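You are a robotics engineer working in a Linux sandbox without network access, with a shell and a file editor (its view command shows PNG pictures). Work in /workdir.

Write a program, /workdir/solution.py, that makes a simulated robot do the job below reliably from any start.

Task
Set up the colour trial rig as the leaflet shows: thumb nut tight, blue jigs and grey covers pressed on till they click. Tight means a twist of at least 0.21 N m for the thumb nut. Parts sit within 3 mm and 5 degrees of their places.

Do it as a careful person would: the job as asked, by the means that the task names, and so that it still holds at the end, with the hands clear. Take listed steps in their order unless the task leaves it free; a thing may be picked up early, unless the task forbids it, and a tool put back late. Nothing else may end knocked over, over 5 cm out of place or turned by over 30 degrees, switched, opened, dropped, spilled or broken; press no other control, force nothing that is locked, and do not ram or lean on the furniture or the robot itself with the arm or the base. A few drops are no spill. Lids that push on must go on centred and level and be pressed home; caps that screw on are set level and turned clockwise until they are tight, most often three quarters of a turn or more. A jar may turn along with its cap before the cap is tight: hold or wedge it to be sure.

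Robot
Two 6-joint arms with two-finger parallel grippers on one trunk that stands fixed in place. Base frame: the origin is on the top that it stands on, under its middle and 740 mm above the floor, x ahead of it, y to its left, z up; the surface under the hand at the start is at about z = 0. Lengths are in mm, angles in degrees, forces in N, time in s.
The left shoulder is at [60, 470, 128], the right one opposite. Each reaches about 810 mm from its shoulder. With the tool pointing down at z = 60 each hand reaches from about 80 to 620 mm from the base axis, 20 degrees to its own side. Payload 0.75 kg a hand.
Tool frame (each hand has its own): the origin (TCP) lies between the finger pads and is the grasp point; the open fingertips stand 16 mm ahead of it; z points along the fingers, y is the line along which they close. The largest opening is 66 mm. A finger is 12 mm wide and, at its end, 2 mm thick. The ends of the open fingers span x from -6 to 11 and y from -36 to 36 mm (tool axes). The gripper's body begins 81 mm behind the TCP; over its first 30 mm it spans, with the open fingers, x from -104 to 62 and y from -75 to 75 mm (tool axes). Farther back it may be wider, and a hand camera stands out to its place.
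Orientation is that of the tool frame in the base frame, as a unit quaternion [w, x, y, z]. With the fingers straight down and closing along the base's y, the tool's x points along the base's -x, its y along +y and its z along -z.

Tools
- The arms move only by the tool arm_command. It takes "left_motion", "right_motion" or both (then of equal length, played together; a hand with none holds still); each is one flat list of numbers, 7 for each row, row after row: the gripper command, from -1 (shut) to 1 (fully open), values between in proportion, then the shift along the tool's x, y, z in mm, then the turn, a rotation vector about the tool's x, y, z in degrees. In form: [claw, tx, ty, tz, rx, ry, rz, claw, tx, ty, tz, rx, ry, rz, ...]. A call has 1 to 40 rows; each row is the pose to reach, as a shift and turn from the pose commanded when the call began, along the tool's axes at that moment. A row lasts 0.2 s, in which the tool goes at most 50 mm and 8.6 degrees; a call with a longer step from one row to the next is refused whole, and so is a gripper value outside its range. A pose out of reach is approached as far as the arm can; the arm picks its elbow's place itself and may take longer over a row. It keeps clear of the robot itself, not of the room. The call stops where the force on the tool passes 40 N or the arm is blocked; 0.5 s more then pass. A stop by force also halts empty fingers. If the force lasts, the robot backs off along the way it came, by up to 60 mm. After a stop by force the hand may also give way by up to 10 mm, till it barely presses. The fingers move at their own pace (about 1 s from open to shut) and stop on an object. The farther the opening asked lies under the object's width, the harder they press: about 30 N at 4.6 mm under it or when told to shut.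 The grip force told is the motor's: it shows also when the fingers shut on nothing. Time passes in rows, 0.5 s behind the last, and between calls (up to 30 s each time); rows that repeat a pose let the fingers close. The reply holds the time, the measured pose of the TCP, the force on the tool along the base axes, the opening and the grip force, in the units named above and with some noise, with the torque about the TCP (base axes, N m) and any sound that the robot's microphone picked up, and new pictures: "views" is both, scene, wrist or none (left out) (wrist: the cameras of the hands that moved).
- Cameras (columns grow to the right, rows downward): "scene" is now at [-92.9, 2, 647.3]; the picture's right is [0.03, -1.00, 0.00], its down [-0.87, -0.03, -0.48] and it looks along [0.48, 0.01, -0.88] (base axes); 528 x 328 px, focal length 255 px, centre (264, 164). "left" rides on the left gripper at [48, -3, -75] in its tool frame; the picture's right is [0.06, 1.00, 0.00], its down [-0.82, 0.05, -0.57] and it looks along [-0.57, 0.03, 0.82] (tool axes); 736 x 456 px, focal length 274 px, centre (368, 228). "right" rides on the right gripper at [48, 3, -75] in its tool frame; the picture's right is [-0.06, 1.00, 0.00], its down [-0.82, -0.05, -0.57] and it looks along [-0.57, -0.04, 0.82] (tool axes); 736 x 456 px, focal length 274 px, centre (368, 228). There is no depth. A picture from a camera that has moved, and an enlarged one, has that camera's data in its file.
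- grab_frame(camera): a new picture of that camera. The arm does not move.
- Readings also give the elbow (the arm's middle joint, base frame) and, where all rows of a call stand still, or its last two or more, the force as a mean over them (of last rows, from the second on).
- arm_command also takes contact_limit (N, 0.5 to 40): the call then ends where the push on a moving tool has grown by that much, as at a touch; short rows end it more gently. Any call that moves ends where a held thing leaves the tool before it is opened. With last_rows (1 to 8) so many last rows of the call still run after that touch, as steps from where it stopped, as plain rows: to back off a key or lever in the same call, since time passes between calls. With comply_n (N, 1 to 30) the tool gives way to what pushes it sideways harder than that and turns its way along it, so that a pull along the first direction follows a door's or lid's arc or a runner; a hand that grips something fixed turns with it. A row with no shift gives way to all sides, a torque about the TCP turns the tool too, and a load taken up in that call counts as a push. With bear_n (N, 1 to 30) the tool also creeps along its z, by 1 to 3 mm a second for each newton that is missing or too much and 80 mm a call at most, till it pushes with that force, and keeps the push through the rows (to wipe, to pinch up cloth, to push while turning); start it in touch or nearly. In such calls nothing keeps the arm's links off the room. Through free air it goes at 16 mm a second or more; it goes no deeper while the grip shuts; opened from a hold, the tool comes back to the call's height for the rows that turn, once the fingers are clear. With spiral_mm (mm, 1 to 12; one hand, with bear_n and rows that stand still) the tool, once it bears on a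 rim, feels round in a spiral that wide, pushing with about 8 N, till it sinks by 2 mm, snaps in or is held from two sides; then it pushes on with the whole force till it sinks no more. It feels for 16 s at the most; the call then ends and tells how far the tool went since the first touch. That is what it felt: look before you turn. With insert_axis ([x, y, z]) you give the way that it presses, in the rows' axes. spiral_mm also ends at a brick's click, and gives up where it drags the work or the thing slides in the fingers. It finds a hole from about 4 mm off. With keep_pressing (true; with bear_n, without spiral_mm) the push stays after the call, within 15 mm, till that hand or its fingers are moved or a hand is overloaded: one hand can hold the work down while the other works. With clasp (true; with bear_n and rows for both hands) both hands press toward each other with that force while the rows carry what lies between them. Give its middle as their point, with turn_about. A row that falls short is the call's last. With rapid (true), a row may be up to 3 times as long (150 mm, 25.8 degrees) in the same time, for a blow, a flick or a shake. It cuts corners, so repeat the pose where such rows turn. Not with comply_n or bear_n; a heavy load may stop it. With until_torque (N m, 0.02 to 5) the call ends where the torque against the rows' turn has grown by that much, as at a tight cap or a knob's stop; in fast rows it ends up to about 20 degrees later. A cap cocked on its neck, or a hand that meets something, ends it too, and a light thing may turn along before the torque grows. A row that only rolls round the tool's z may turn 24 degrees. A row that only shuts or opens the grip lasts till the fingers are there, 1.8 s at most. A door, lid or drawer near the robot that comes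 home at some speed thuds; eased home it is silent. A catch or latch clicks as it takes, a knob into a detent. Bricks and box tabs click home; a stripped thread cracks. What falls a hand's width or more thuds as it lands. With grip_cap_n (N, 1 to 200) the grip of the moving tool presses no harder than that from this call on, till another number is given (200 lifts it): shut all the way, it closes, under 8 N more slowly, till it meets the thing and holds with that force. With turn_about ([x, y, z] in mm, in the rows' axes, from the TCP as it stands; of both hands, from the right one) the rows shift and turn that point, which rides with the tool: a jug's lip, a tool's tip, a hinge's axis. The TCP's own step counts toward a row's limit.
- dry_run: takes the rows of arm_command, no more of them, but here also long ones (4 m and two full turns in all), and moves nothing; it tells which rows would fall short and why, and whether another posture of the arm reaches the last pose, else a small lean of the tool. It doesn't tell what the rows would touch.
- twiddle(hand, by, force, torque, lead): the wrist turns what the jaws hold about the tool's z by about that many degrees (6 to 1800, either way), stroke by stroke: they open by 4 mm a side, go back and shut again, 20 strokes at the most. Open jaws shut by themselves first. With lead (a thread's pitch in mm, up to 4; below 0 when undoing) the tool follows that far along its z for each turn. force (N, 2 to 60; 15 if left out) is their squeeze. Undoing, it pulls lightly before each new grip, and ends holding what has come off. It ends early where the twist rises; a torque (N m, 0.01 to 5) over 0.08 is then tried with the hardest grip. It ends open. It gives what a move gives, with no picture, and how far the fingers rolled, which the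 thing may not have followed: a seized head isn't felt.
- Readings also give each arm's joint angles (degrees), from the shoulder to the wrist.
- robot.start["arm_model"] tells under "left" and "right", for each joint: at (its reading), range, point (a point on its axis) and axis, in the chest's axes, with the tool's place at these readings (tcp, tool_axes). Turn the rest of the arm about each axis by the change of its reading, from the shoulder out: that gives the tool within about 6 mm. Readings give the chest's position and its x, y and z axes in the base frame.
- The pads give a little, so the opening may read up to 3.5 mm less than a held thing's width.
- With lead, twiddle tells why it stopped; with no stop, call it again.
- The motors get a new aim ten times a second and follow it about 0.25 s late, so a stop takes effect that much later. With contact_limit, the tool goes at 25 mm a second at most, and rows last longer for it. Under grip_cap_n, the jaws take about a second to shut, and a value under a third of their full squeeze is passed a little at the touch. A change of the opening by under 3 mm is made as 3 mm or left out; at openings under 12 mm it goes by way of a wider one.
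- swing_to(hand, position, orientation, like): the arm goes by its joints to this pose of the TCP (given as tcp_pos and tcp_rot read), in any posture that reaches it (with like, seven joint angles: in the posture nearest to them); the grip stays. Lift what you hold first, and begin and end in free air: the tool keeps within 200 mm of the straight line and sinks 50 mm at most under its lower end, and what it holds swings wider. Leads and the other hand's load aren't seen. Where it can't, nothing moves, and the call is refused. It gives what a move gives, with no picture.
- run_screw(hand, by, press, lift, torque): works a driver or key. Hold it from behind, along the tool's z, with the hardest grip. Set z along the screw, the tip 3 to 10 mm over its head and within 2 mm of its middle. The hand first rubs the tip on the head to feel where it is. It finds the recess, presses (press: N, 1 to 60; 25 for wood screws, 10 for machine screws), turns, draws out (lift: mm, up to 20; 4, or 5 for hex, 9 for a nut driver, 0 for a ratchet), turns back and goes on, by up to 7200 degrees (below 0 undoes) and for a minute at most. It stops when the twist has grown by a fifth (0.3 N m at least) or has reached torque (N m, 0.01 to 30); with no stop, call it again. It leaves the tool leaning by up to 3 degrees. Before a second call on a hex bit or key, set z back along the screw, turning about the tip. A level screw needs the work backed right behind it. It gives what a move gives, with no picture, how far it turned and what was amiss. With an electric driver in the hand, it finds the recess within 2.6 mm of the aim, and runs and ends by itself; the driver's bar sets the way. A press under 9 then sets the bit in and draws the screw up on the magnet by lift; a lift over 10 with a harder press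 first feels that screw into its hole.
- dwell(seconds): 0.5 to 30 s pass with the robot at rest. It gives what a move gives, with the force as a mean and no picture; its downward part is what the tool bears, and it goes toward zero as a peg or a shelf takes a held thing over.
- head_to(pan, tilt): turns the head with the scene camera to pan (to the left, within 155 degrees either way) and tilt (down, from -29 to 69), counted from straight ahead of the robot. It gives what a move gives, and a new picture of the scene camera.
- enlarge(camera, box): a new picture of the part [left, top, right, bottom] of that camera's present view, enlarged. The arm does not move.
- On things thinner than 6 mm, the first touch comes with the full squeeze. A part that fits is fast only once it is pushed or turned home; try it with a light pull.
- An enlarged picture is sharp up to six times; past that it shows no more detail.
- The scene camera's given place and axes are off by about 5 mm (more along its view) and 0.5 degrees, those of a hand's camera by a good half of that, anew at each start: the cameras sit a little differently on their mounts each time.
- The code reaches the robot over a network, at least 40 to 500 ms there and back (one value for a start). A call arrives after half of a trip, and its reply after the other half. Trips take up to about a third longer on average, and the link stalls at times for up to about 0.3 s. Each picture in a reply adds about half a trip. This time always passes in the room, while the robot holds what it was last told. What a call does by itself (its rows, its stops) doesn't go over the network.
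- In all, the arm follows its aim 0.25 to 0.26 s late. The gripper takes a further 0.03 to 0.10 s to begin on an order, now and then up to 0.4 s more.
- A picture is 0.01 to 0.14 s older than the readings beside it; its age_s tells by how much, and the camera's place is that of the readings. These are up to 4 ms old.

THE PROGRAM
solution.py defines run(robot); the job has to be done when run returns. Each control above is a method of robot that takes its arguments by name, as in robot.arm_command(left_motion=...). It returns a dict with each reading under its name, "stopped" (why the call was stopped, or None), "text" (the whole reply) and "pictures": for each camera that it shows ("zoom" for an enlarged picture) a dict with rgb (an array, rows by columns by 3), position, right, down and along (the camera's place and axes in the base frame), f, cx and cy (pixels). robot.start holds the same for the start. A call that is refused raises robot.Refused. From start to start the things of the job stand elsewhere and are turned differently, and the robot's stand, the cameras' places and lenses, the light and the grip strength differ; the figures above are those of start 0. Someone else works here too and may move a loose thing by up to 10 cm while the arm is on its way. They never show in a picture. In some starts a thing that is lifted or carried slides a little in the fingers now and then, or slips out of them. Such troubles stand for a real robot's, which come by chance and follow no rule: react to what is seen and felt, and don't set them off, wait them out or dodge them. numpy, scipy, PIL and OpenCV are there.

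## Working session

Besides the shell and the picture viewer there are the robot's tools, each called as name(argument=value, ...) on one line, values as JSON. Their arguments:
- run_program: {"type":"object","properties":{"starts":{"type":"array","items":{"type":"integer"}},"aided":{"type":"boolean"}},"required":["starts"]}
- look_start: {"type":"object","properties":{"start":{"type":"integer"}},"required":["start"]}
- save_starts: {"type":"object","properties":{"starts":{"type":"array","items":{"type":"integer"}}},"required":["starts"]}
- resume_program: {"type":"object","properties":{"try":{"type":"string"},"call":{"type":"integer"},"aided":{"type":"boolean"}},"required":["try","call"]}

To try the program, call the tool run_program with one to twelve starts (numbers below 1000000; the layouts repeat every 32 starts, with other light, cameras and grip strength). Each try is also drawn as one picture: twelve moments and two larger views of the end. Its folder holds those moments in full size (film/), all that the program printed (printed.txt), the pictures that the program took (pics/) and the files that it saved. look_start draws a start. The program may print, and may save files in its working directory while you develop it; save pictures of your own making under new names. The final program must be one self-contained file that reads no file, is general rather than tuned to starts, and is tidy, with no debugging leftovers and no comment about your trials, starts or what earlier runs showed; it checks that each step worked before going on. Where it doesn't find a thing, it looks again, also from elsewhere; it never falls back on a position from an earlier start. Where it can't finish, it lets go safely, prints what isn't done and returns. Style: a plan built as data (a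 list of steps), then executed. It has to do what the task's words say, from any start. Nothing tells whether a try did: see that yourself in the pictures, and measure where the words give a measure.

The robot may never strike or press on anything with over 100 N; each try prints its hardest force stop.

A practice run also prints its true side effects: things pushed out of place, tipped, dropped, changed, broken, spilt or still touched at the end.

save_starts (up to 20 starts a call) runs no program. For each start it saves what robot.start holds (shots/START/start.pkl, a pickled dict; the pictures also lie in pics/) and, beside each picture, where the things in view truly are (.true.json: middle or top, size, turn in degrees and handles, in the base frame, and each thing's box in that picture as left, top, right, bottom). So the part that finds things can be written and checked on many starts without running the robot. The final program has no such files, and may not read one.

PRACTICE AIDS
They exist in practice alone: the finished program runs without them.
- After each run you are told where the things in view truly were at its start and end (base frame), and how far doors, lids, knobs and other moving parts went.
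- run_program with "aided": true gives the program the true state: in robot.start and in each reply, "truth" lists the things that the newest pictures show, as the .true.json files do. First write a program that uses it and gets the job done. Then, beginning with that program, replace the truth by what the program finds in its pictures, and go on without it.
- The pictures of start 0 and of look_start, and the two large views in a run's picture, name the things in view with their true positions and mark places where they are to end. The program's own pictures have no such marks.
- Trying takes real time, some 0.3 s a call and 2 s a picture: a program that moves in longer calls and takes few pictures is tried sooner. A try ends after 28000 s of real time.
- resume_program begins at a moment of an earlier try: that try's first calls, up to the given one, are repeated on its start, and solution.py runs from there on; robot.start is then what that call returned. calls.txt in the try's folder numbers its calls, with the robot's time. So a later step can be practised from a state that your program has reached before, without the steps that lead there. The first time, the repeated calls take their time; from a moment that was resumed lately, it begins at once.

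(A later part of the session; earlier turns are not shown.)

run_program(starts=[0], aided=true)

```text
start 0: the program ran to its end; ended at 37 s after 29 calls; force stops 0; side effects: none; picture: runs/004_start0/film.png
truly, at the start (base frame, mm): drive wheel middle [228.0, 205.0, 12.0], turned -20.0 degrees; spray shield middle [435.0, 223.0, 10.0], turned -2.0 degrees; wheel spindle middle [300.0, 390.0, 41.0], turned 118.0 degrees; drip cone middle [469.0, -65.0, 10.0], turned -49.0 degrees; wheel spindle middle [138.0, 262.0, 41.0], turned -170.0 degrees; drip cone middle [160.0, -61.0, 10.0], turned 20.0 degrees; wheel spindle middle [109.0, 98.0, 41.0], turned -74.0 degrees; drip cone middle [350.0, -211.0, 10.0], turned 166.0 degrees; wheel spindle middle [614.0, 316.0, 41.0], turned 70.0 degrees; drip cone middle [183.0, 88.0, 10.0], turned -50.0 degrees; thumb nut middle [212.0, 21.0, 8.0], turned 163.0 degrees; trial jig middle [504.0, 87.0, 8.0], turned -43.0 degrees; primed cover middle [259.0, -108.0, 12.0], turned -170.0 degrees; trial jig middle [513.0, -449.0, 8.0], turned 133.0 degrees; primed cover middle [308.0, -461.0, 12.0], turned 0.0 degrees; trial jig middle [109.0, -179.0, 8.0], turned 68.0 degrees
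truly, at the end (base frame, mm): spray shield middle [435.0, 223.0, 10.0], turned -2.0 degrees; wheel spindle middle [300.0, 390.0, 41.0], turned 118.0 degrees; drip cone middle [469.0, -65.0, 10.0], turned -49.0 degrees; drip cone middle [350.0, -211.0, 10.0], turned 166.0 degrees; wheel spindle middle [614.0, 316.0, 41.0], turned 70.0 degrees; trial jig middle [504.0, 87.0, 8.0], turned -43.0 degrees; primed cover middle [259.0, -108.0, 12.0], turned -170.0 degrees; trial jig middle [513.0, -449.0, 8.0], turned 133.0 degrees; primed cover middle [308.0, -461.0, 12.0], turned 0.0 degrees; trial jig middle [109.0, -179.0, 8.0], turned 68.0 degrees; primed cover middle [164.0, -255.0, 12.0], turned -175.0 degrees; trial jig middle [427.0, -464.0, 8.0], turned 150.0 degrees; primed cover middle [382.0, -432.0, 12.0], turned 98.0 degrees; side plate middle [323.0, 505.0, 22.0], turned -90.0 degrees; side plate middle [369.0, 505.0, 22.0], turned -90.0 degrees; side plate middle [277.0, 505.0, 22.0], turned -90.0 degrees
hest position: [-0.0, 0.2, 128.0]
chest axes: [[1.0, 0.0, 0.0], [0.0, 1.0, 0.0], [0.0, 0.0, 1.0]]
head pan, tilt: [0.0, 28.1]
clock: 33.1
left_tcp_pos: [456.2, 221.8, 119.3]
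left_tcp_rot: [-0.006, 0.002, 1.0, -0.001]
left_wrist_force: [-6.4, 3.3, -1.9]
left_moment: [0.04, 0.22, 0.01]
left_gripper_width: 66.0
left_grasp_force: 0.1
left_joint angles: [31.9, 23.8, 0.0, 77.7, 0.5, 79.1, 31.5]
left_elbow: [209.1, 377.1, 378.0]
right_tcp_pos: [228.8, -499.6, 295.3]
right_tcp_rot: [0.001, 0.0, 1.0, 0.01]
right_wrist_force: [-2.2, 0.3, -3.2]
right_moment: [-0.06, -0.12, -0.05]
right_gripper_width: 66.0
right_grasp_force: 0.0
right_joint angles: [-11.3, -33.5, 0.0, 107.3, 1.2, 106.5, -11.1]
right_elbow: [-53.9, -446.9, 411.0]
left joints allow a turn about the tool's z of: [200.0, -140.0]
chest position: [-0.0, 0.2, 128.0]
chest axes: [[1.0, 0.0, 0.0], [0.0, 1.0, 0.0], [0.0, 0.0, 1.0]]
head pan, tilt: [0.0, 28.1]
clock: 35.1
left_tcp_pos: [240.2, 203.8, 137.4]
left_tcp_rot: [-0.002, 0.003, 1.0, 0.002]
left_wrist_force: [3.6, -5.9, 1.0]
left_moment: [0.11, 0.13, 0.02]
left_gripper_width: 66.0
left_grasp_force: 0.1
left_joint angles: [55.8, -4.1, 0.0, 112.4, 0.1, 72.1, 55.5]
left_elbow: [81.0, 439.0, 431.9]
right_tcp_pos: [228.9, -499.6, 295.6]
right_tcp_rot: [0.001, 0.0, 1.0, 0.01]
right_wrist_force: [-1.7, 0.5, -3.1]
right_moment: [-0.06, -0.09, -0.05]
right_gripper_width: 66.0
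right_grasp_force: 0.0
right_joint angles: [-11.4, -33.5, 0.0, 107.2, 1.2, 106.5, -11.1]
right_elbow: [-53.9, -446.9, 411.0]
left joints allow a turn about the tool's z of: [230.0, -120.0]
chest position: [-0.0, 0.2, 128.0]
chest axes: [[1.0, 0.0, 0.0], [0.0, 1.0, 0.0], [0.0, 0.0, 1.0]]
head pan, tilt: [0.0, 28.1]
clock: 37.1
left_tcp_pos: [336.7, 389.6, 138.7]
left_tcp_rot: [-0.003, 0.001, 1.0, -0.004]
left_wrist_force: [-4.3, 1.3, -1.9]
left_moment: [0.0, -0.03, 0.0]
left_gripper_width: 66.0
left_grasp_force: 0.1
left_joint angles: [15.9, -10.4, 0.0, 118.9, 0.5, 71.7, 15.6]
left_elbow: [64.0, 469.0, 433.9]
right_tcp_pos: [229.0, -499.6, 295.8]
right_tcp_rot: [0.001, 0.0, 1.0, 0.01]
right_wrist_force: [-2.7, 0.1, -2.8]
right_moment: [-0.07, -0.08, -0.04]
right_gripper_width: 66.0
right_grasp_force: 0.0
right_joint angles: [-11.4, -33.5, 0.0, 107.1, 1.2, 106.5, -11.1]
right_elbow: [-53.9, -446.9, 411.0]
left joints allow a turn about the tool's z of: [190.0, -160.0]
chest position: [-0.0, 0.2, 128.0]
chest axes: [[1.0, 0.0, 0.0], [0.0, 1.0, 0.0], [0.0, 0.0, 1.0]]
head pan, tilt: [0.0, 28.1]
```

```bash
cd /workdir; cat > dev/mont.py <<'EOF'
import sys
from PIL import Image, ImageDraw
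def mont(files,out,cols=2,rot=False,scale=1.0):
    ims=[Image.open(f).convert('RGB') for f in files]
    if rot: ims=[i.rotate(180) for i in ims]
    if scale!=1: ims=[i.resize((int(i.width*scale),int(i.height*scale)),Image.LANCZOS) for i in ims]
    w=max(i.width for i in ims); h=max(i.height for i in ims)
    rows=(len(ims)+cols-1)//cols
    M=Image.new('RGB',(w*cols,h*rows))
    d=ImageDraw.Draw(M)
    for k,i in enumerate(ims):
        M.paste(i,((k%cols)*w,(k//cols)*h)); d.text(((k%cols)*w+3,(k//cols)*h+3),files[k].split('/')[-1],fill=(255,255,0))
    M.save(out)
if __name__=='__main__':
    import argparse
    a=argparse.ArgumentParser(); a.add_argument('files',nargs='+'); a.add_argument('-o',default='/tmp/m.png'); a.add_argument('-c',type=int,default=2); a.add_argument('-r',action='store_true'); a.add_argument('-s',type=float,default=1.0)
    a=a.parse_args(); mont(a.files,a.o,a.c,a.r,a.s)
EOF
ls runs/004_start0/pics | grep png; cd runs/004_start0/pics; python3 ../../../dev/mont.py 00[4-7]_zoom.png -o /tmp/m1.png -s 1.4; python3 ../../../dev/mont.py 009_right.png -r -o /tmp/m2.png -c 1; grep -A3 "clock" ../printed.txt | head -5; grep -E "right_tcp_pos|stopp|short" ../printed.txt
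```

```text
000_left.png
000_right.png
000_scene.png
003_scene.png
004_zoom.png
005_zoom.png
006_zoom.png
007_zoom.png
009_right.png
011_zoom.png
012_zoom.png
013_zoom.png
014_zoom.png
015_zoom.png
016_zoom.png
017_zoom.png
018_zoom.png
019_zoom.png
020_right.png
021_zoom.png
022_right.png
024_right.png
025_right.png
026_right.png
028_right.png
029_right.png
031_left.png
032_left.png
033_left.png
clock: 10.5
left_tcp_pos: [250.5, 450.5, 328.7]
left_tcp_rot: [0.001, 0.001, 1.0, -0.006]
left_wrist_force: [2.8, -1.2, 1.0]
--
right_tcp_pos: [314.1, -93.9, 330.6]
right hand out of reach, approached as far as the arm can: row 10 (row 10: joint 5 at its end (1 is at the shoulder); short by 23.0 mm and 0.0 degrees)
right_tcp_pos: [450.5, -39.6, 264.2]
right_tcp_pos: [313.5, -95.3, 194.0]
right_tcp_pos: [410.4, -338.7, 116.7]
right_tcp_pos: [478.0, -533.4, 115.2]
right_tcp_pos: [362.2, -533.2, 93.3]
right_tcp_pos: [141.5, -299.6, 97.4]
right_tcp_pos: [211.9, -81.0, 130.9]
right_tcp_pos: [228.5, -499.2, 294.5]
right_tcp_pos: [228.8, -499.6, 295.3]
right_tcp_pos: [228.9, -499.6, 295.6]
right_tcp_pos: [229.0, -499.6, 295.8]
```

View /tmp/m1.png

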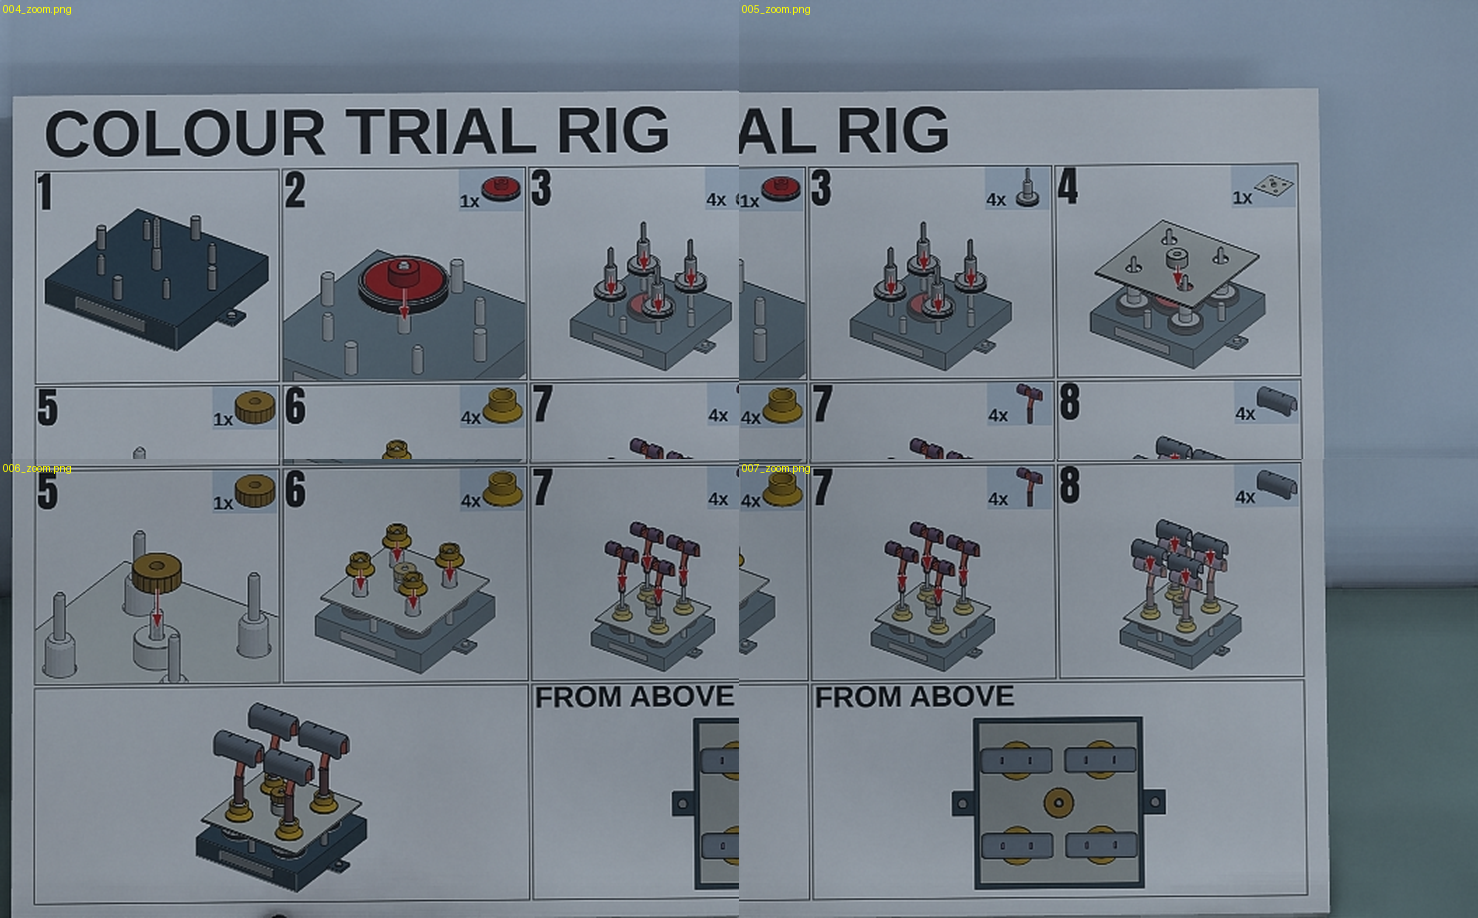

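View /tmp/m2.png

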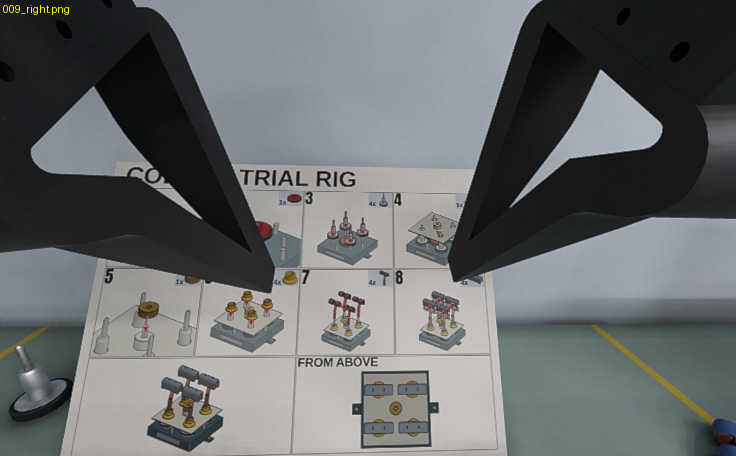

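```bash
cd /workdir/runs/004_start0/pics; python3 ../../../dev/mont.py 020_right.png 022_right.png 024_right.png 025_right.png 026_right.png 028_right.png -r -o /tmp/m1.png; python3 ../../../dev/mont.py 031_left.png 032_left.png 033_left.png 021_zoom.png -r -o /tmp/m2.png;  python3 ../../../dev/mont.py 01[1-6]_zoom.png -r -o /tmp/m3.png
```

```text
(no output)
```

View /tmp/m1.png

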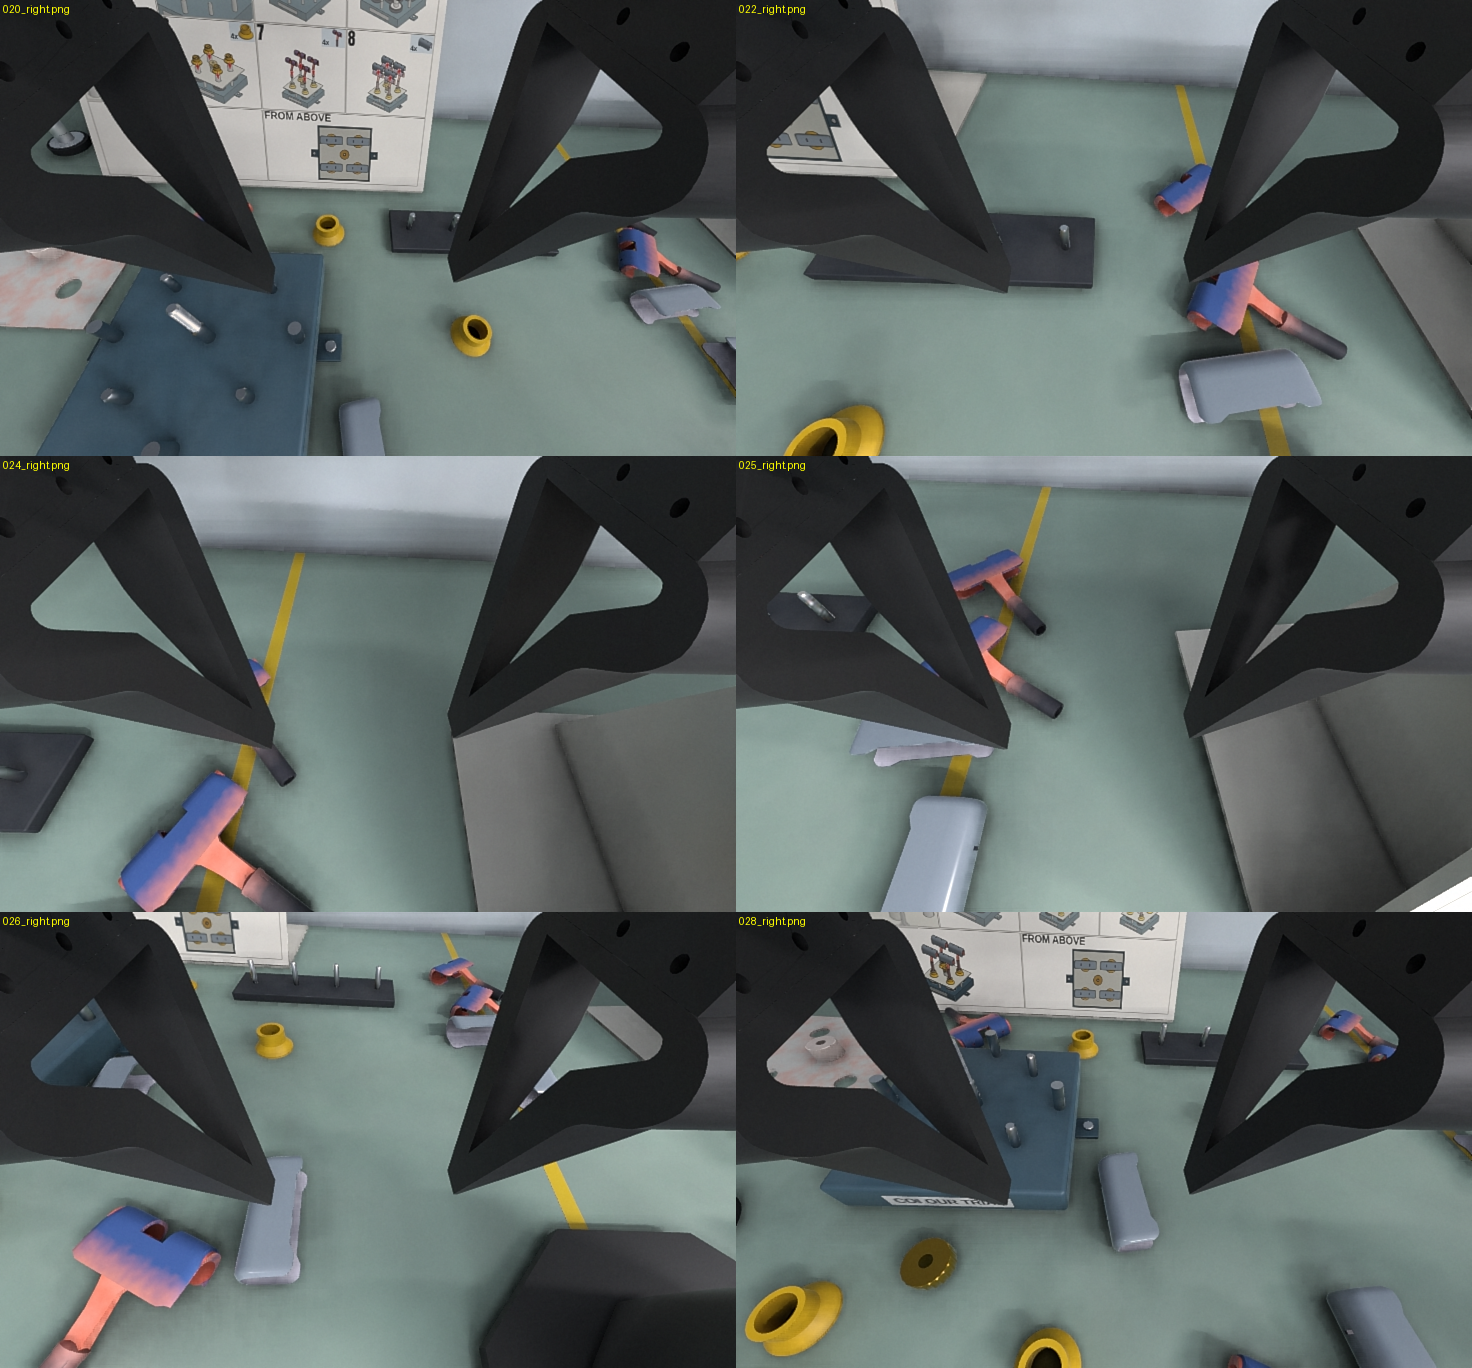

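View /tmp/m2.png

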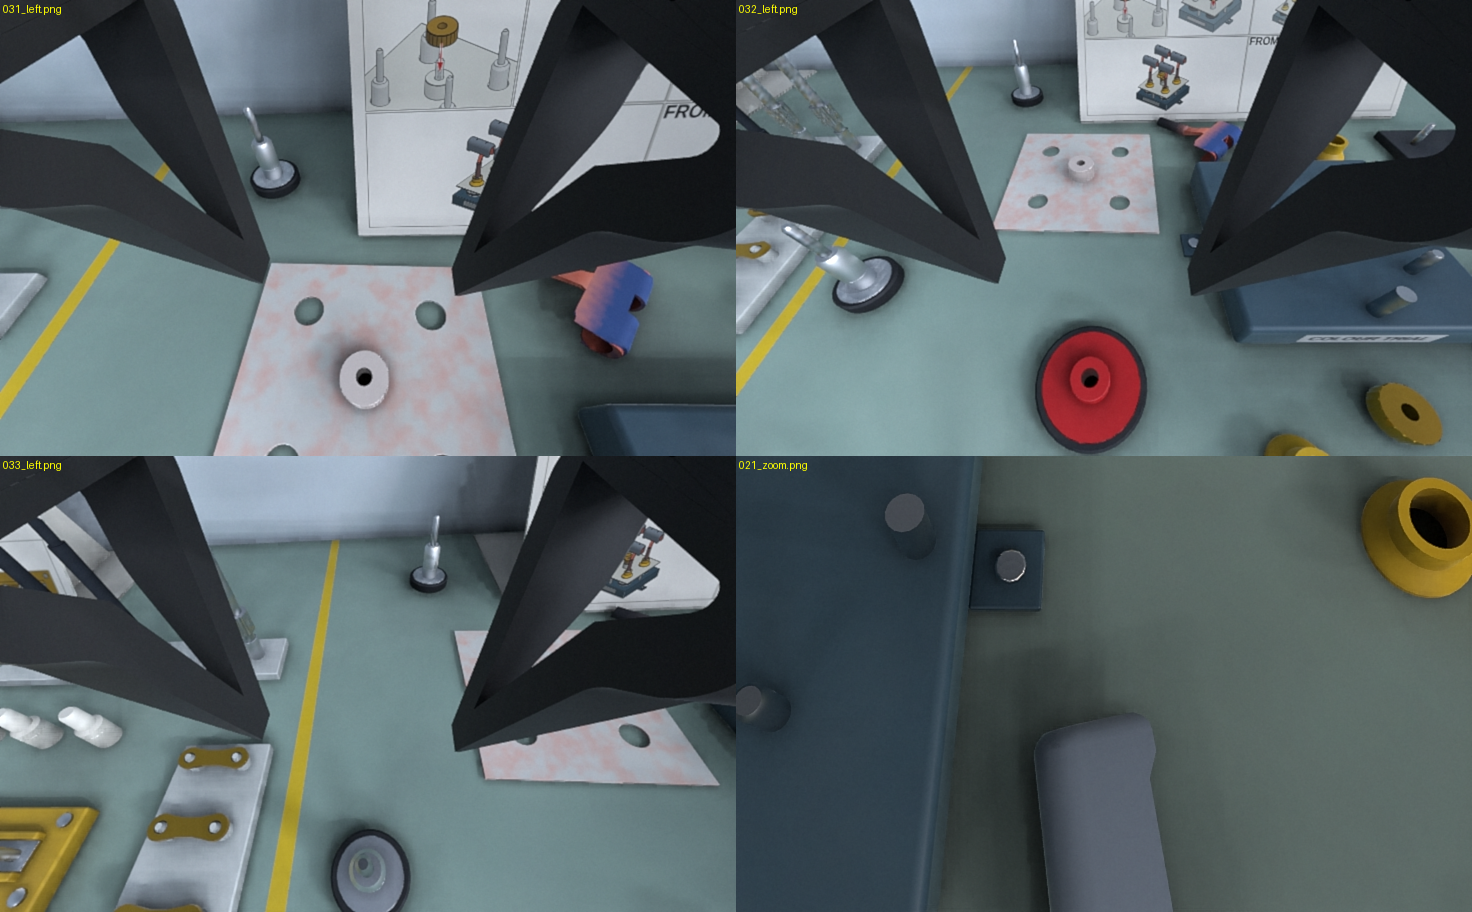

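View /tmp/m3.png

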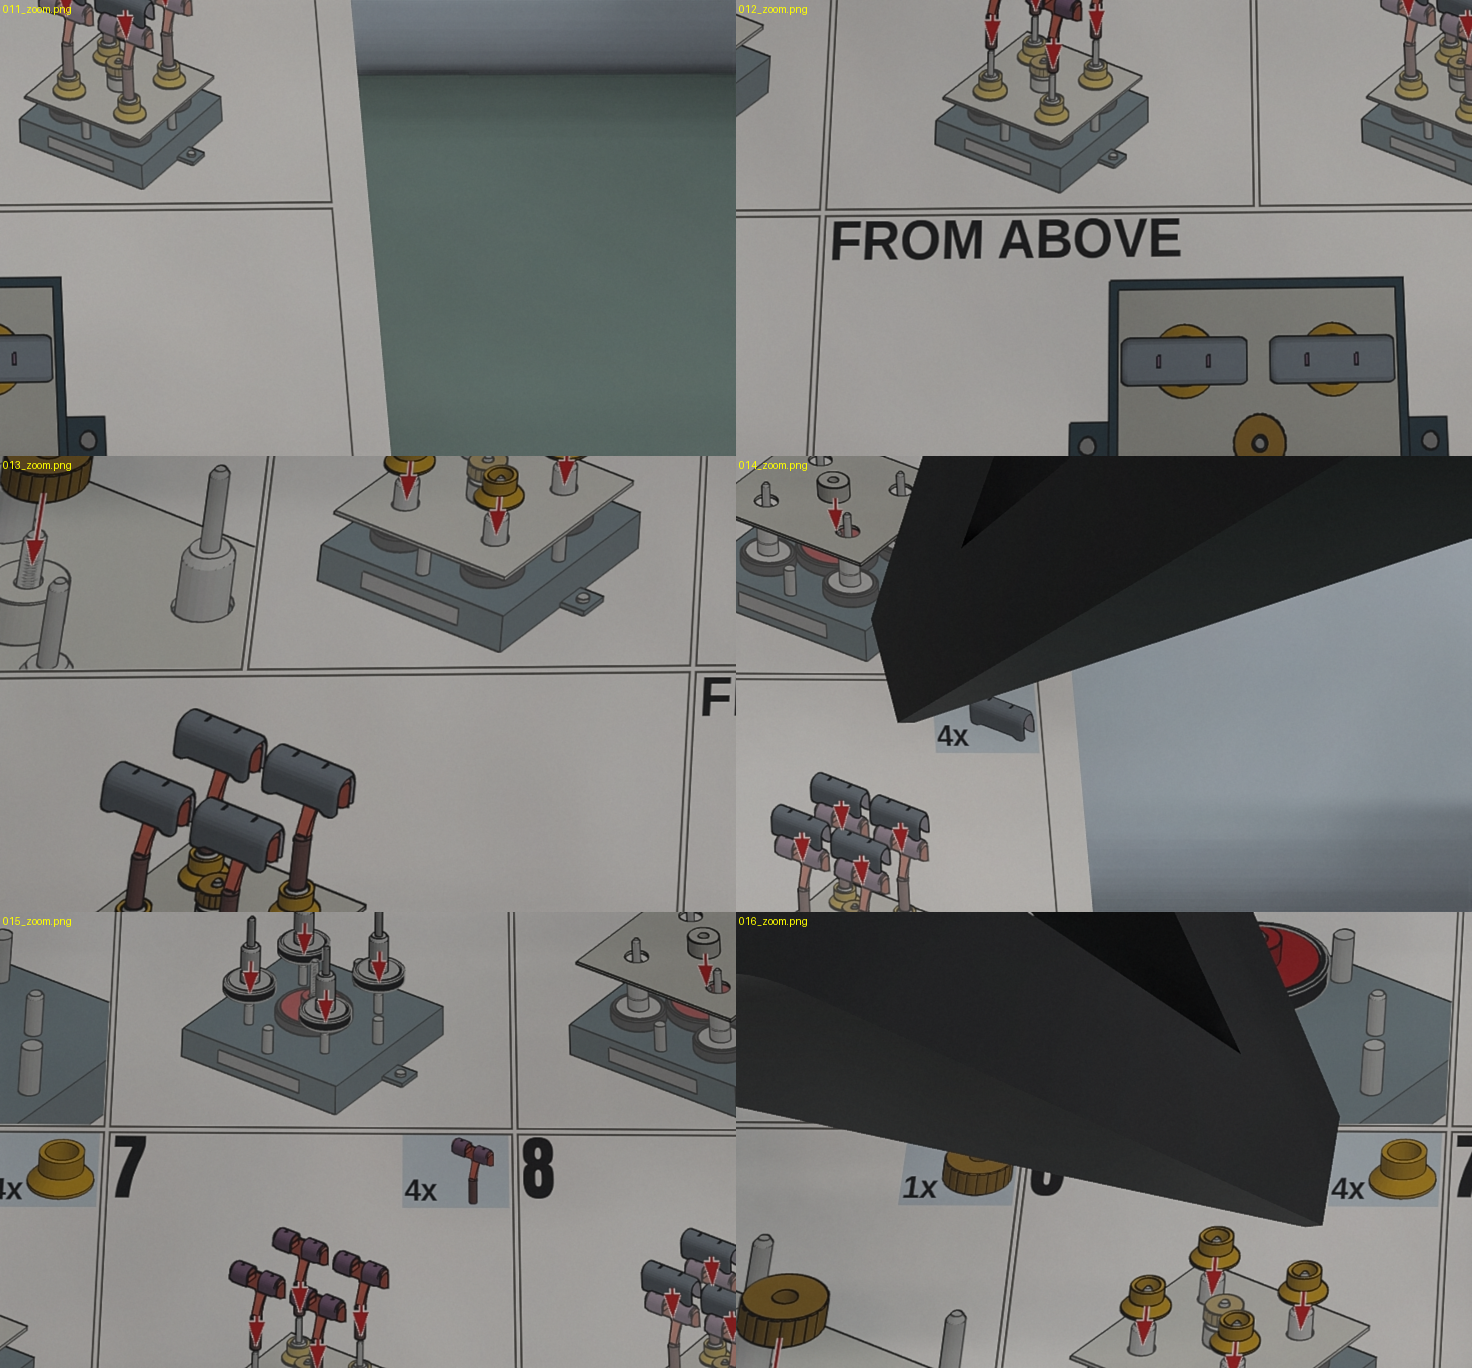

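```bash
cd /workdir; python3 dev/mont.py shots/[0-7]/pics/000_scene.png -c 3 -o /tmp/m1.png; python3 - <<'EOF'
import json,pickle,numpy as np
for i in range(8):
    s=pickle.load(open(f'shots/{i}/start.pkl','rb'))
    print(i,s['head pan, tilt'],[ (c,p['f'],p['rgb'].shape) for c,p in s['pictures'].items()], s['left_tcp_pos'],s['right_tcp_pos'],s['chest position'])
    t=json.load(open(f'shots/{i}/pics/000_scene.true.json'))
    print('   ',' | '.join(f"{x['name'].split()[-1]} {x['centre'][0]:.0f},{x['centre'][1]:.0f},{x['centre'][2]:.0f} y{x['yaw']:.0f} t{x['tilt']}" for x in t['things']))
    print('   ',{(x['name'],tuple(x['size'])) for x in t['things']})
EOF
```

```text
0 [1.7, 61.0] [('scene', 255.1, (328, 528, 3)), ('right', 274.2, (456, 736, 3)), ('left', 274.2, (456, 736, 3))] [289.9, 202.8, 295.1] [288.3, -22.4, 249.2] [-0.0, 0.2, 128.0]
    wheel 228,205,12 y-20 t0 | shield 435,223,10 y-2 t0 | spindle 300,390,41 y118 t0 | cone 469,-65,10 y-49 t0 | spindle 138,262,41 y-170 t0 | cone 160,-61,10 y20 t0 | spindle 109,98,41 y-74 t0 | cone 350,-211,10 y166 t0 | spindle 614,316,41 y70 t0 | cone 183,88,10 y-50 t0 | nut 212,21,8 y163 t0 | jig 504,87,8 y-43 t87 | cover 259,-108,12 y-170 t90 | jig 513,-449,8 y133 t87 | cover 308,-461,12 y0 t90 | jig 109,-179,8 y68 t87
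    {('drip cone', (38.0, 36.0, 20.0)), ('trial jig', (66.0, 20.0, 100.0)), ('drive wheel', (71.0, 71.0, 24.0)), ('thumb nut', (30.0, 29.0, 15.0)), ('primed cover', (72.0, 25.0, 31.0)), ('spray shield', (160.0, 160.0, 19.0)), ('wheel spindle', (48.0, 48.0, 81.0))}
1 [-0.2, 52.0] [('scene', 247.5, (328, 528, 3)), ('right', 274.2, (456, 736, 3)), ('left', 274.2, (456, 736, 3))] [321.5, 144.3, 250.0] [341.7, -88.9, 249.3] [0.3, 0.1, 128.0]
    wheel 174,94,12 y66 t0 | shield 371,256,10 y-13 t0 | spindle 189,417,41 y73 t0 | cone 493,71,10 y10 t0 | spindle 169,296,41 y-95 t0 | cone 311,-317,10 y-45 t0 | spindle 463,424,41 y-96 t0 | cone 223,-73,10 y-78 t0 | spindle 642,338,41 y-106 t0 | cone 144,-311,10 y108 t0 | nut 500,-63,8 y-51 t0 | jig 506,-385,8 y-86 t87 | cover 256,-426,12 y-41 t90 | jig 282,-154,8 y-161 t87 | cover 346,-444,12 y-136 t90 | jig 569,-308,8 y-64 t87
    {('drip cone', (38.0, 36.0, 20.0)), ('trial jig', (66.0, 20.0, 100.0)), ('drive wheel', (71.0, 71.0, 24.0)), ('thumb nut', (30.0, 29.0, 15.0)), ('primed cover', (72.0, 25.0, 31.0)), ('spray shield', (160.0, 160.0, 19.0)), ('wheel spindle', (48.0, 48.0, 81.0))}
2 [-0.8, 57.3] [('scene', 242.2, (328, 528, 3)), ('right', 274.2, (456, 736, 3)), ('left', 274.2, (456, 736, 3))] [408.0, 336.3, 250.4] [300.4, -469.6, 325.1] [0.1, 0.2, 128.0]
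    wheel 236,179,12 y91 t0 | shield 392,212,10 y-102 t0 | spindle 596,423,41 y-98 t0 | cone 498,32,10 y-161 t0 | spindle 190,272,41 y20 t0 | cone 442,-79,10 y-18 t0 | spindle 446,357,41 y107 t0 | cone 196,-194,10 y69 t0 | spindle 166,370,41 y91 t0 | cone 573,-261,10 y-67 t0 | nut 183,89,8 y69 t0 | jig 541,-348,8 y-3 t87 | cover 110,-228,12 y-16 t90 | jig 419,-144,14 y-79 t95 | cover 299,-338,12 y63 t90 | jig 414,-304,14 y115 t80
    {('drip cone', (38.0, 36.0, 20.0)), ('trial jig', (66.0, 20.0, 100.0)), ('drive wheel', (71.0, 71.0, 24.0)), ('thumb nut', (30.0, 29.0, 15.0)), ('primed cover', (72.0, 25.0, 31.0)), ('spray shield', (160.0, 160.0, 19.0)), ('wheel spindle', (48.0, 48.0, 81.0))}
3 [-1.5, 57.0] [('scene', 260.3, (328, 528, 3)), ('right', 274.2, (456, 736, 3)), ('left', 274.2, (456, 736, 3))] [294.4, 195.9, 286.4] [348.6, -55.0, 249.2] [-0.1, -0.0, 128.0]
    wheel 149,48,12 y-6 t0 | shield 433,231,10 y-84 t0 | spindle 254,278,41 y25 t0 | cone 238,177,10 y5 t0 | spindle 336,374,41 y82 t0 | cone 465,-66,10 y-171 t0 | spindle 546,421,41 y-58 t0 | cone 473,18,10 y76 t0 | spindle 462,425,41 y68 t0 | cone 152,-56,10 y-60 t0 | nut 60,85,8 y-102 t0 | jig 507,-310,14 y69 t97 | cover 306,-137,12 y-98 t90 | jig 475,-147,18 y-82 t86 | cover 247,-477,12 y71 t90 | jig 444,-363,13 y-37 t95
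    {('drip cone', (38.0, 36.0, 20.0)), ('trial jig', (66.0, 20.0, 100.0)), ('drive wheel', (71.0, 71.0, 24.0)), ('thumb nut', (30.0, 29.0, 15.0)), ('primed cover', (72.0, 25.0, 31.0)), ('spray shield', (160.0, 160.0, 19.0)), ('wheel spindle', (48.0, 48.0, 81.0))}
4 [-5.4, 59.9] [('scene', 225.1, (328, 528, 3)), ('right', 274.2, (456, 736, 3)), ('left', 274.2, (456, 736, 3))] [299.8, 186.6, 250.5] [324.7, -137.6, 249.7] [0.2, 0.1, 128.1]
    wheel 263,190,12 y-154 t0 | shield 438,245,10 y-90 t0 | spindle 287,295,41 y-175 t0 | cone 502,93,10 y85 t0 | spindle 366,419,41 y2 t0 | cone 490,-3,10 y96 t0 | spindle 614,273,41 y31 t0 | cone 154,5,10 y-19 t0 | spindle 126,180,41 y52 t0 | cone 169,-232,10 y-48 t0 | nut 354,-114,8 y-77 t0 | jig 322,-438,8 y92 t87 | cover 232,-453,12 y14 t90 | jig 518,-166,13 y-27 t82 | cover 317,-313,12 y78 t90 | jig 210,-126,8 y-45 t87
    {('drip cone', (38.0, 36.0, 20.0)), ('trial jig', (66.0, 20.0, 100.0)), ('drive wheel', (71.0, 71.0, 24.0)), ('thumb nut', (30.0, 29.0, 15.0)), ('primed cover', (72.0, 25.0, 31.0)), ('spray shield', (160.0, 160.0, 19.0)), ('wheel spindle', (48.0, 48.0, 81.0))}
5 [-4.5, 59.3] [('scene', 239.4, (328, 528, 3)), ('right', 274.2, (456, 736, 3)), ('left', 274.2, (456, 736, 3))] [272.1, 96.3, 287.8] [303.6, -181.0, 291.5] [0.2, -0.1, 128.0]
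    wheel 344,115,12 y-124 t0 | shield 480,294,10 y2 t0 | spindle 174,-18,41 y-16 t0 | cone 471,-31,10 y37 t0 | spindle 166,172,41 y115 t0 | cone 405,-212,10 y11 t0 | spindle 325,284,41 y-132 t0 | cone 103,-62,10 y48 t0 | spindle 478,56,41 y-10 t0 | cone 216,-105,10 y88 t0 | nut 349,199,8 y150 t0 | jig 580,-343,8 y-89 t87 | cover 83,-207,12 y152 t90 | jig 413,-157,8 y90 t87 | cover 479,-457,12 y120 t90 | jig 302,-258,8 y77 t87
    {('drip cone', (38.0, 36.0, 20.0)), ('trial jig', (66.0, 20.0, 100.0)), ('drive wheel', (71.0, 71.0, 24.0)), ('thumb nut', (30.0, 29.0, 15.0)), ('primed cover', (72.0, 25.0, 31.0)), ('spray shield', (160.0, 160.0, 19.0)), ('wheel spindle', (48.0, 48.0, 81.0))}
6 [-3.1, 56.6] [('scene', 231.6, (328, 528, 3)), ('right', 274.2, (456, 736, 3)), ('left', 274.2, (456, 736, 3))] [344.5, 73.2, 248.7] [305.1, -177.1, 250.8] [0.1, -0.1, 127.9]
    wheel 282,64,12 y21 t0 | shield 432,134,10 y-91 t0 | spindle 404,299,41 y-33 t0 | cone 456,-196,10 y156 t0 | spindle 160,124,41 y162 t0 | cone 187,-55,10 y155 t0 | spindle 193,283,41 y-157 t0 | cone 310,-238,10 y78 t0 | spindle 519,336,41 y-172 t0 | cone 264,-343,10 y-34 t0 | nut 465,-81,8 y127 t0 | jig 188,-314,8 y-73 t87 | cover 371,-429,12 y-161 t90 | jig 430,-309,13 y168 t82 | cover 231,-444,12 y115 t90 | jig 210,-188,8 y-84 t87
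    {('drip cone', (38.0, 36.0, 20.0)), ('trial jig', (66.0, 20.0, 100.0)), ('drive wheel', (71.0, 71.0, 24.0)), ('thumb nut', (30.0, 29.0, 15.0)), ('primed cover', (72.0, 25.0, 31.0)), ('spray shield', (160.0, 160.0, 19.0)), ('wheel spindle', (48.0, 48.0, 81.0))}
7 [4.8, 56.2] [('scene', 257.2, (328, 528, 3)), ('right', 274.2, (456, 736, 3)), ('left', 274.2, (456, 736, 3))] [276.8, 220.9, 312.2] [349.6, -49.7, 248.3] [-0.1, 0.0, 128.2]
    wheel 117,199,12 y-125 t0 | shield 438,245,10 y-90 t0 | spindle 308,338,41 y103 t0 | cone 316,-177,10 y-150 t0 | spindle 157,324,41 y-25 t0 | cone 135,-183,10 y-1 t0 | spindle 207,410,41 y130 t0 | cone 129,-88,10 y-93 t0 | spindle 632,358,41 y-82 t0 | cone 365,-456,10 y142 t0 | nut 292,151,8 y-29 t0 | jig 209,-328,8 y5 t87 | cover 471,-39,12 y93 t90 | jig 462,180,13 y-53 t90 | cover 552,-386,12 y119 t90 | jig 441,-188,18 y20 t86
    {('drip cone', (38.0, 36.0, 20.0)), ('trial jig', (66.0, 20.0, 100.0)), ('drive wheel', (71.0, 71.0, 24.0)), ('thumb nut', (30.0, 29.0, 15.0)), ('primed cover', (72.0, 25.0, 31.0)), ('spray shield', (160.0, 160.0, 19.0)), ('wheel spindle', (48.0, 48.0, 81.0))}
```

View /tmp/m1.png

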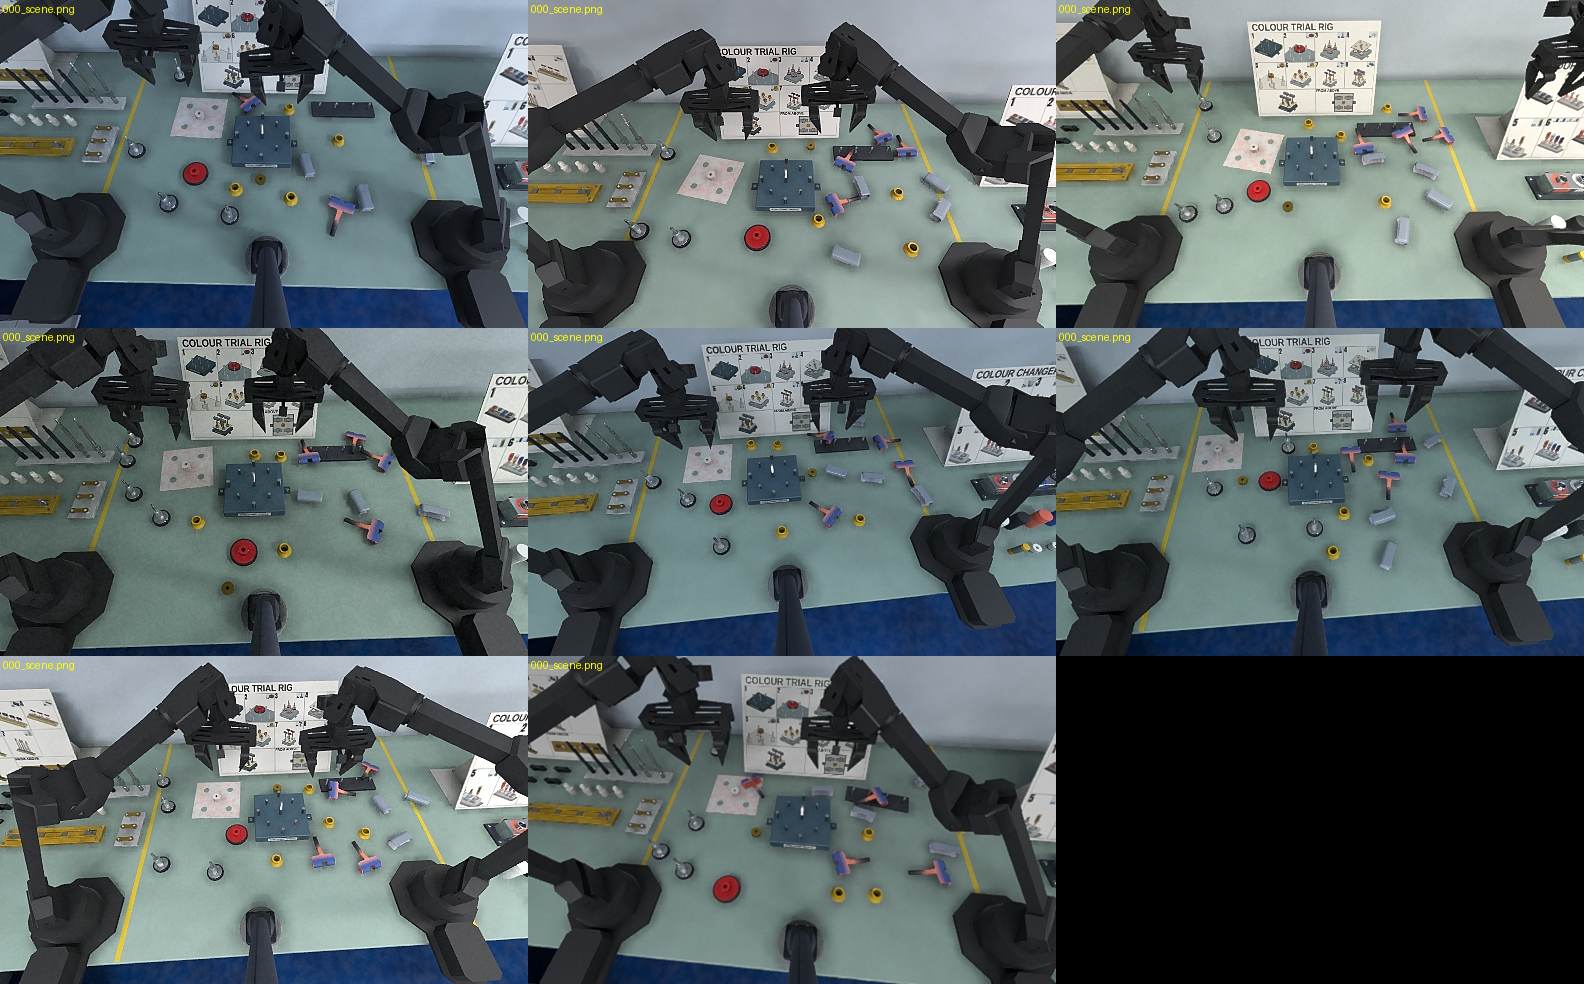

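```bash
cd /workdir; cat > dev/lib0.py <<'EOF'
import numpy as np, pickle
from scipy.spatial.transform import Rotation as Rot
def q2R(q): return Rot.from_quat([q[1],q[2],q[3],q[0]]).as_matrix()
def R2q(R):
    q=Rot.from_matrix(R).as_quat(); return [float(q[3]),float(q[0]),float(q[1]),float(q[2])]
DOWN=np.diag([-1.,1,-1])
def Rz(a): return Rot.from_euler('z',a,degrees=True).as_matrix()
def Ry(a): return Rot.from_euler('y',a,degrees=True).as_matrix()
def Rx(a): return Rot.from_euler('x',a,degrees=True).as_matrix()
SIDE={'right':1,'left':-1}
LO=np.array([-175,-104,2,-175,-105,-175.]); HI=np.array([175,70,178,175,126,175.])
def fk(hand,q):
    s=SIDE[hand]; p=np.array([60,-470.*s,128]); R=Rz(s*q[0])@Ry(q[1])
    p=p+R@[59.55,0,300]; R=R@Ry(q[2]); p=p+R@[0,0,300]
    R=R@Rz(s*q[3])@Ry(q[4])@Rz(s*q[5])
    return p+R@[0,0,199.7],R
def ik(hand,p,R,near=None):
    s=SIDE[hand]; w=np.array(p,float)-R[:,2]*199.7-[60,-470.*s,128]
    a=np.degrees(np.arctan2(w[1],w[0])); r=np.hypot(w[0],w[1]); d=np.hypot(r,w[2])
    l1=np.hypot(59.55,300); b=np.degrees(np.arctan2(59.55,300))
    c=(d*d-l1*l1-300**2)/(2*l1*300)
    if abs(c)>1: return None
    e=np.degrees(np.arccos(c))
    q1=np.degrees(np.arctan2(r,w[2]))-np.degrees(np.arctan2(300*np.sin(np.radians(e)),l1+300*c))-b
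    q2=e+b
    M=(Rz(a)@Ry(q1+q2)).T@R
    q4=np.degrees(np.arccos(np.clip(M[2,2],-1,1))); q3=np.degrees(np.arctan2(M[1,2],M[0,2])); q5=np.degrees(np.arctan2(M[2,1],-M[2,0]))
    return np.array([s*a,q1,q2,s*q3,q4,s*q5])
def okq(q,m=3): return q is not None and np.all(q>LO+m) and np.all(q<HI-m)
LOG=[]
def log(tag,r,**kw):
    LOG.append(dict(tag=tag,**{k:v for k,v in r.items() if k not in('arm_model',)},**kw)); return r
def save(): pickle.dump(LOG,open('log.pkl','wb'))
class Arm:
    def __init__(s,robot,hand):
        s.robot=robot; s.hand=hand; s.g=1.0; s.sync(robot.start)
    def sync(s,r):
        s.p=np.array(r[s.hand+'_tcp_pos']); s.R=q2R(r[s.hand+'_tcp_rot'])
    def play(s,poses,g=None,tag='',**kw):
        g=s.g if g is None else g
        for k in range(0,len(poses),40):
            rows=[]; ch=poses[k:k+40]
            for p,R in ch: rows+=[g,*(s.R.T@(p-s.p)),*Rot.from_matrix(s.R.T@R).as_rotvec(degrees=True)]
            r=s.robot.arm_command(**{s.hand+'_motion':[float(x) for x in rows]},**(kw if k+40>=len(poses) else {}))
            s.p,s.R=ch[-1]; s.g=g
            log(tag,r,cmd=(s.p,s.R),hand=s.hand)
            if r['stopped'] or 'out of reach' in r['text']:
                print('STOP',tag,r['stopped'],[l for l in r['text'].split('\n') if 'reach' in l]); s.sync(r); break
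        return r
    def go(s,p,R=None,g=None,step=40,astep=8,hold=0,**kw):
        R=s.R if R is None else R; p=np.array(p,float)
        rv=Rot.from_matrix(s.R.T@R).as_rotvec(degrees=True)
        n=max(1,int(np.ceil(max(np.linalg.norm(p-s.p)/step,np.linalg.norm(rv)/astep))))
        poses=[(s.p+(p-s.p)*i/n,s.R@Rot.from_rotvec(rv*i/n,degrees=True).as_matrix()) for i in range(1,n+1)]
        return s.play(poses+[poses[-1]]*hold,g,**kw)
    def goj(s,p,R,g=None,hold=0,**kw):
        q0=ik(s.hand,s.p,s.R); q1=ik(s.hand,p,R)
        n=1
        while True:
            P=[fk(s.hand,q0+(q1-q0)*i/n) for i in range(n+1)]
            if all(np.linalg.norm(a[0]-b[0])<45 and Rot.from_matrix(a[1].T@b[1]).magnitude()<np.radians(8.2) for a,b in zip(P,P[1:])): break
            n+=1
        return s.play(P[1:]+[P[-1]]*hold,g,**kw)
EOF
python3 - <<'EOF'
import sys; sys.path.insert(0,'dev')
from lib0 import *
for i in range(3):
    s=pickle.load(open(f'shots/{i}/start.pkl','rb'))
    for h in SIDE:
        q=np.delete(s['arm_model'][h]['at'],2); p,R=fk(h,q)
        print(h,np.round(p-s[h+'_tcp_pos'],1),np.round(Rot.from_matrix(R.T@q2R(s[h+'_tcp_rot'])).as_rotvec(degrees=True),2),np.round(ik(h,p,R)-q,2))
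EOF
cat dev/lib0.py > solution.py; cat >> solution.py <<'EOF'
def run(robot):
    import time
    t0=time.time()
    log('start',robot.start)
    L=Arm(robot,'left'); A=Arm(robot,'right')
    L.goj([200,520,300],DOWN); A.goj([200,-520,300],DOWN)
    r=log('head',robot.head_to(pan=0,tilt=57))
    cam=r['pictures']['scene']
    d=np.array([350,0,30])-cam['position']; u=cam['cx']+cam['f']*(d@cam['right'])/(d@cam['along']); v=cam['cy']+cam['f']*(d@cam['down'])/(d@cam['along'])
    log('zoom',robot.enlarge(camera='scene',box=[int(u-72),int(v-45),int(u+72),int(v+45)]))
    rng=np.random.default_rng(0)
    C=np.array([350,0,30.])
    for arm in (A,L):
        n=0
        while n<26:
            yaw=rng.uniform(-60,150)*SIDE[arm.hand] if n>3 else 0
            R=Rz(yaw)@Ry(rng.uniform(-40,35))@Rx(rng.uniform(-25,25))@DOWN
            along=R@[-0.66,0,0.75] if False else R@np.array([-0.2,0,0.98])
            p=C+rng.uniform(-25,25,3)*[1,1,0]-along*rng.uniform(220,330)-R@[48,0,-75]
            q=ik(arm.hand,p,R)
            if not okq(q,8) or p[2]<130 or q[4]<20 or abs(q[3])>80 or p[0]>470 or p[0]<150: continue
            arm.goj(p,R,tag='view',hold=1,views='wrist'); n+=1
        arm.goj([200,-520*SIDE[arm.hand],300],DOWN)
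    save(); print('real',time.time()-t0)
EOF
```

```text
right [-0.1 -0.1  0.1] [-0.02 -0.02 -0.05] [-0. -0.  0. -0. -0. -0.]
left [-0.1 -0.1 -0. ] [-0.01 -0.11 -0.06] [-0. -0.  0.  0.  0.  0.]
right [-0.2 -0.1  0. ] [-0.07 -0.11  0.04] [-0.  0.  0.  0.  0.  0.]
left [0.2 0.  0.2] [-0.03 -0.07 -0.07] [ 0. -0.  0. -0. -0.  0.]
right [ 0.   0.1 -0.2] [-0.02 -0.07  0.  ] [-0. -0.  0. -0. -0. -0.]
left [-0.  -0.3 -0.1] [ 0.06 -0.07 -0.05] [ 0. -0. -0. -0.  0. -0.]
```

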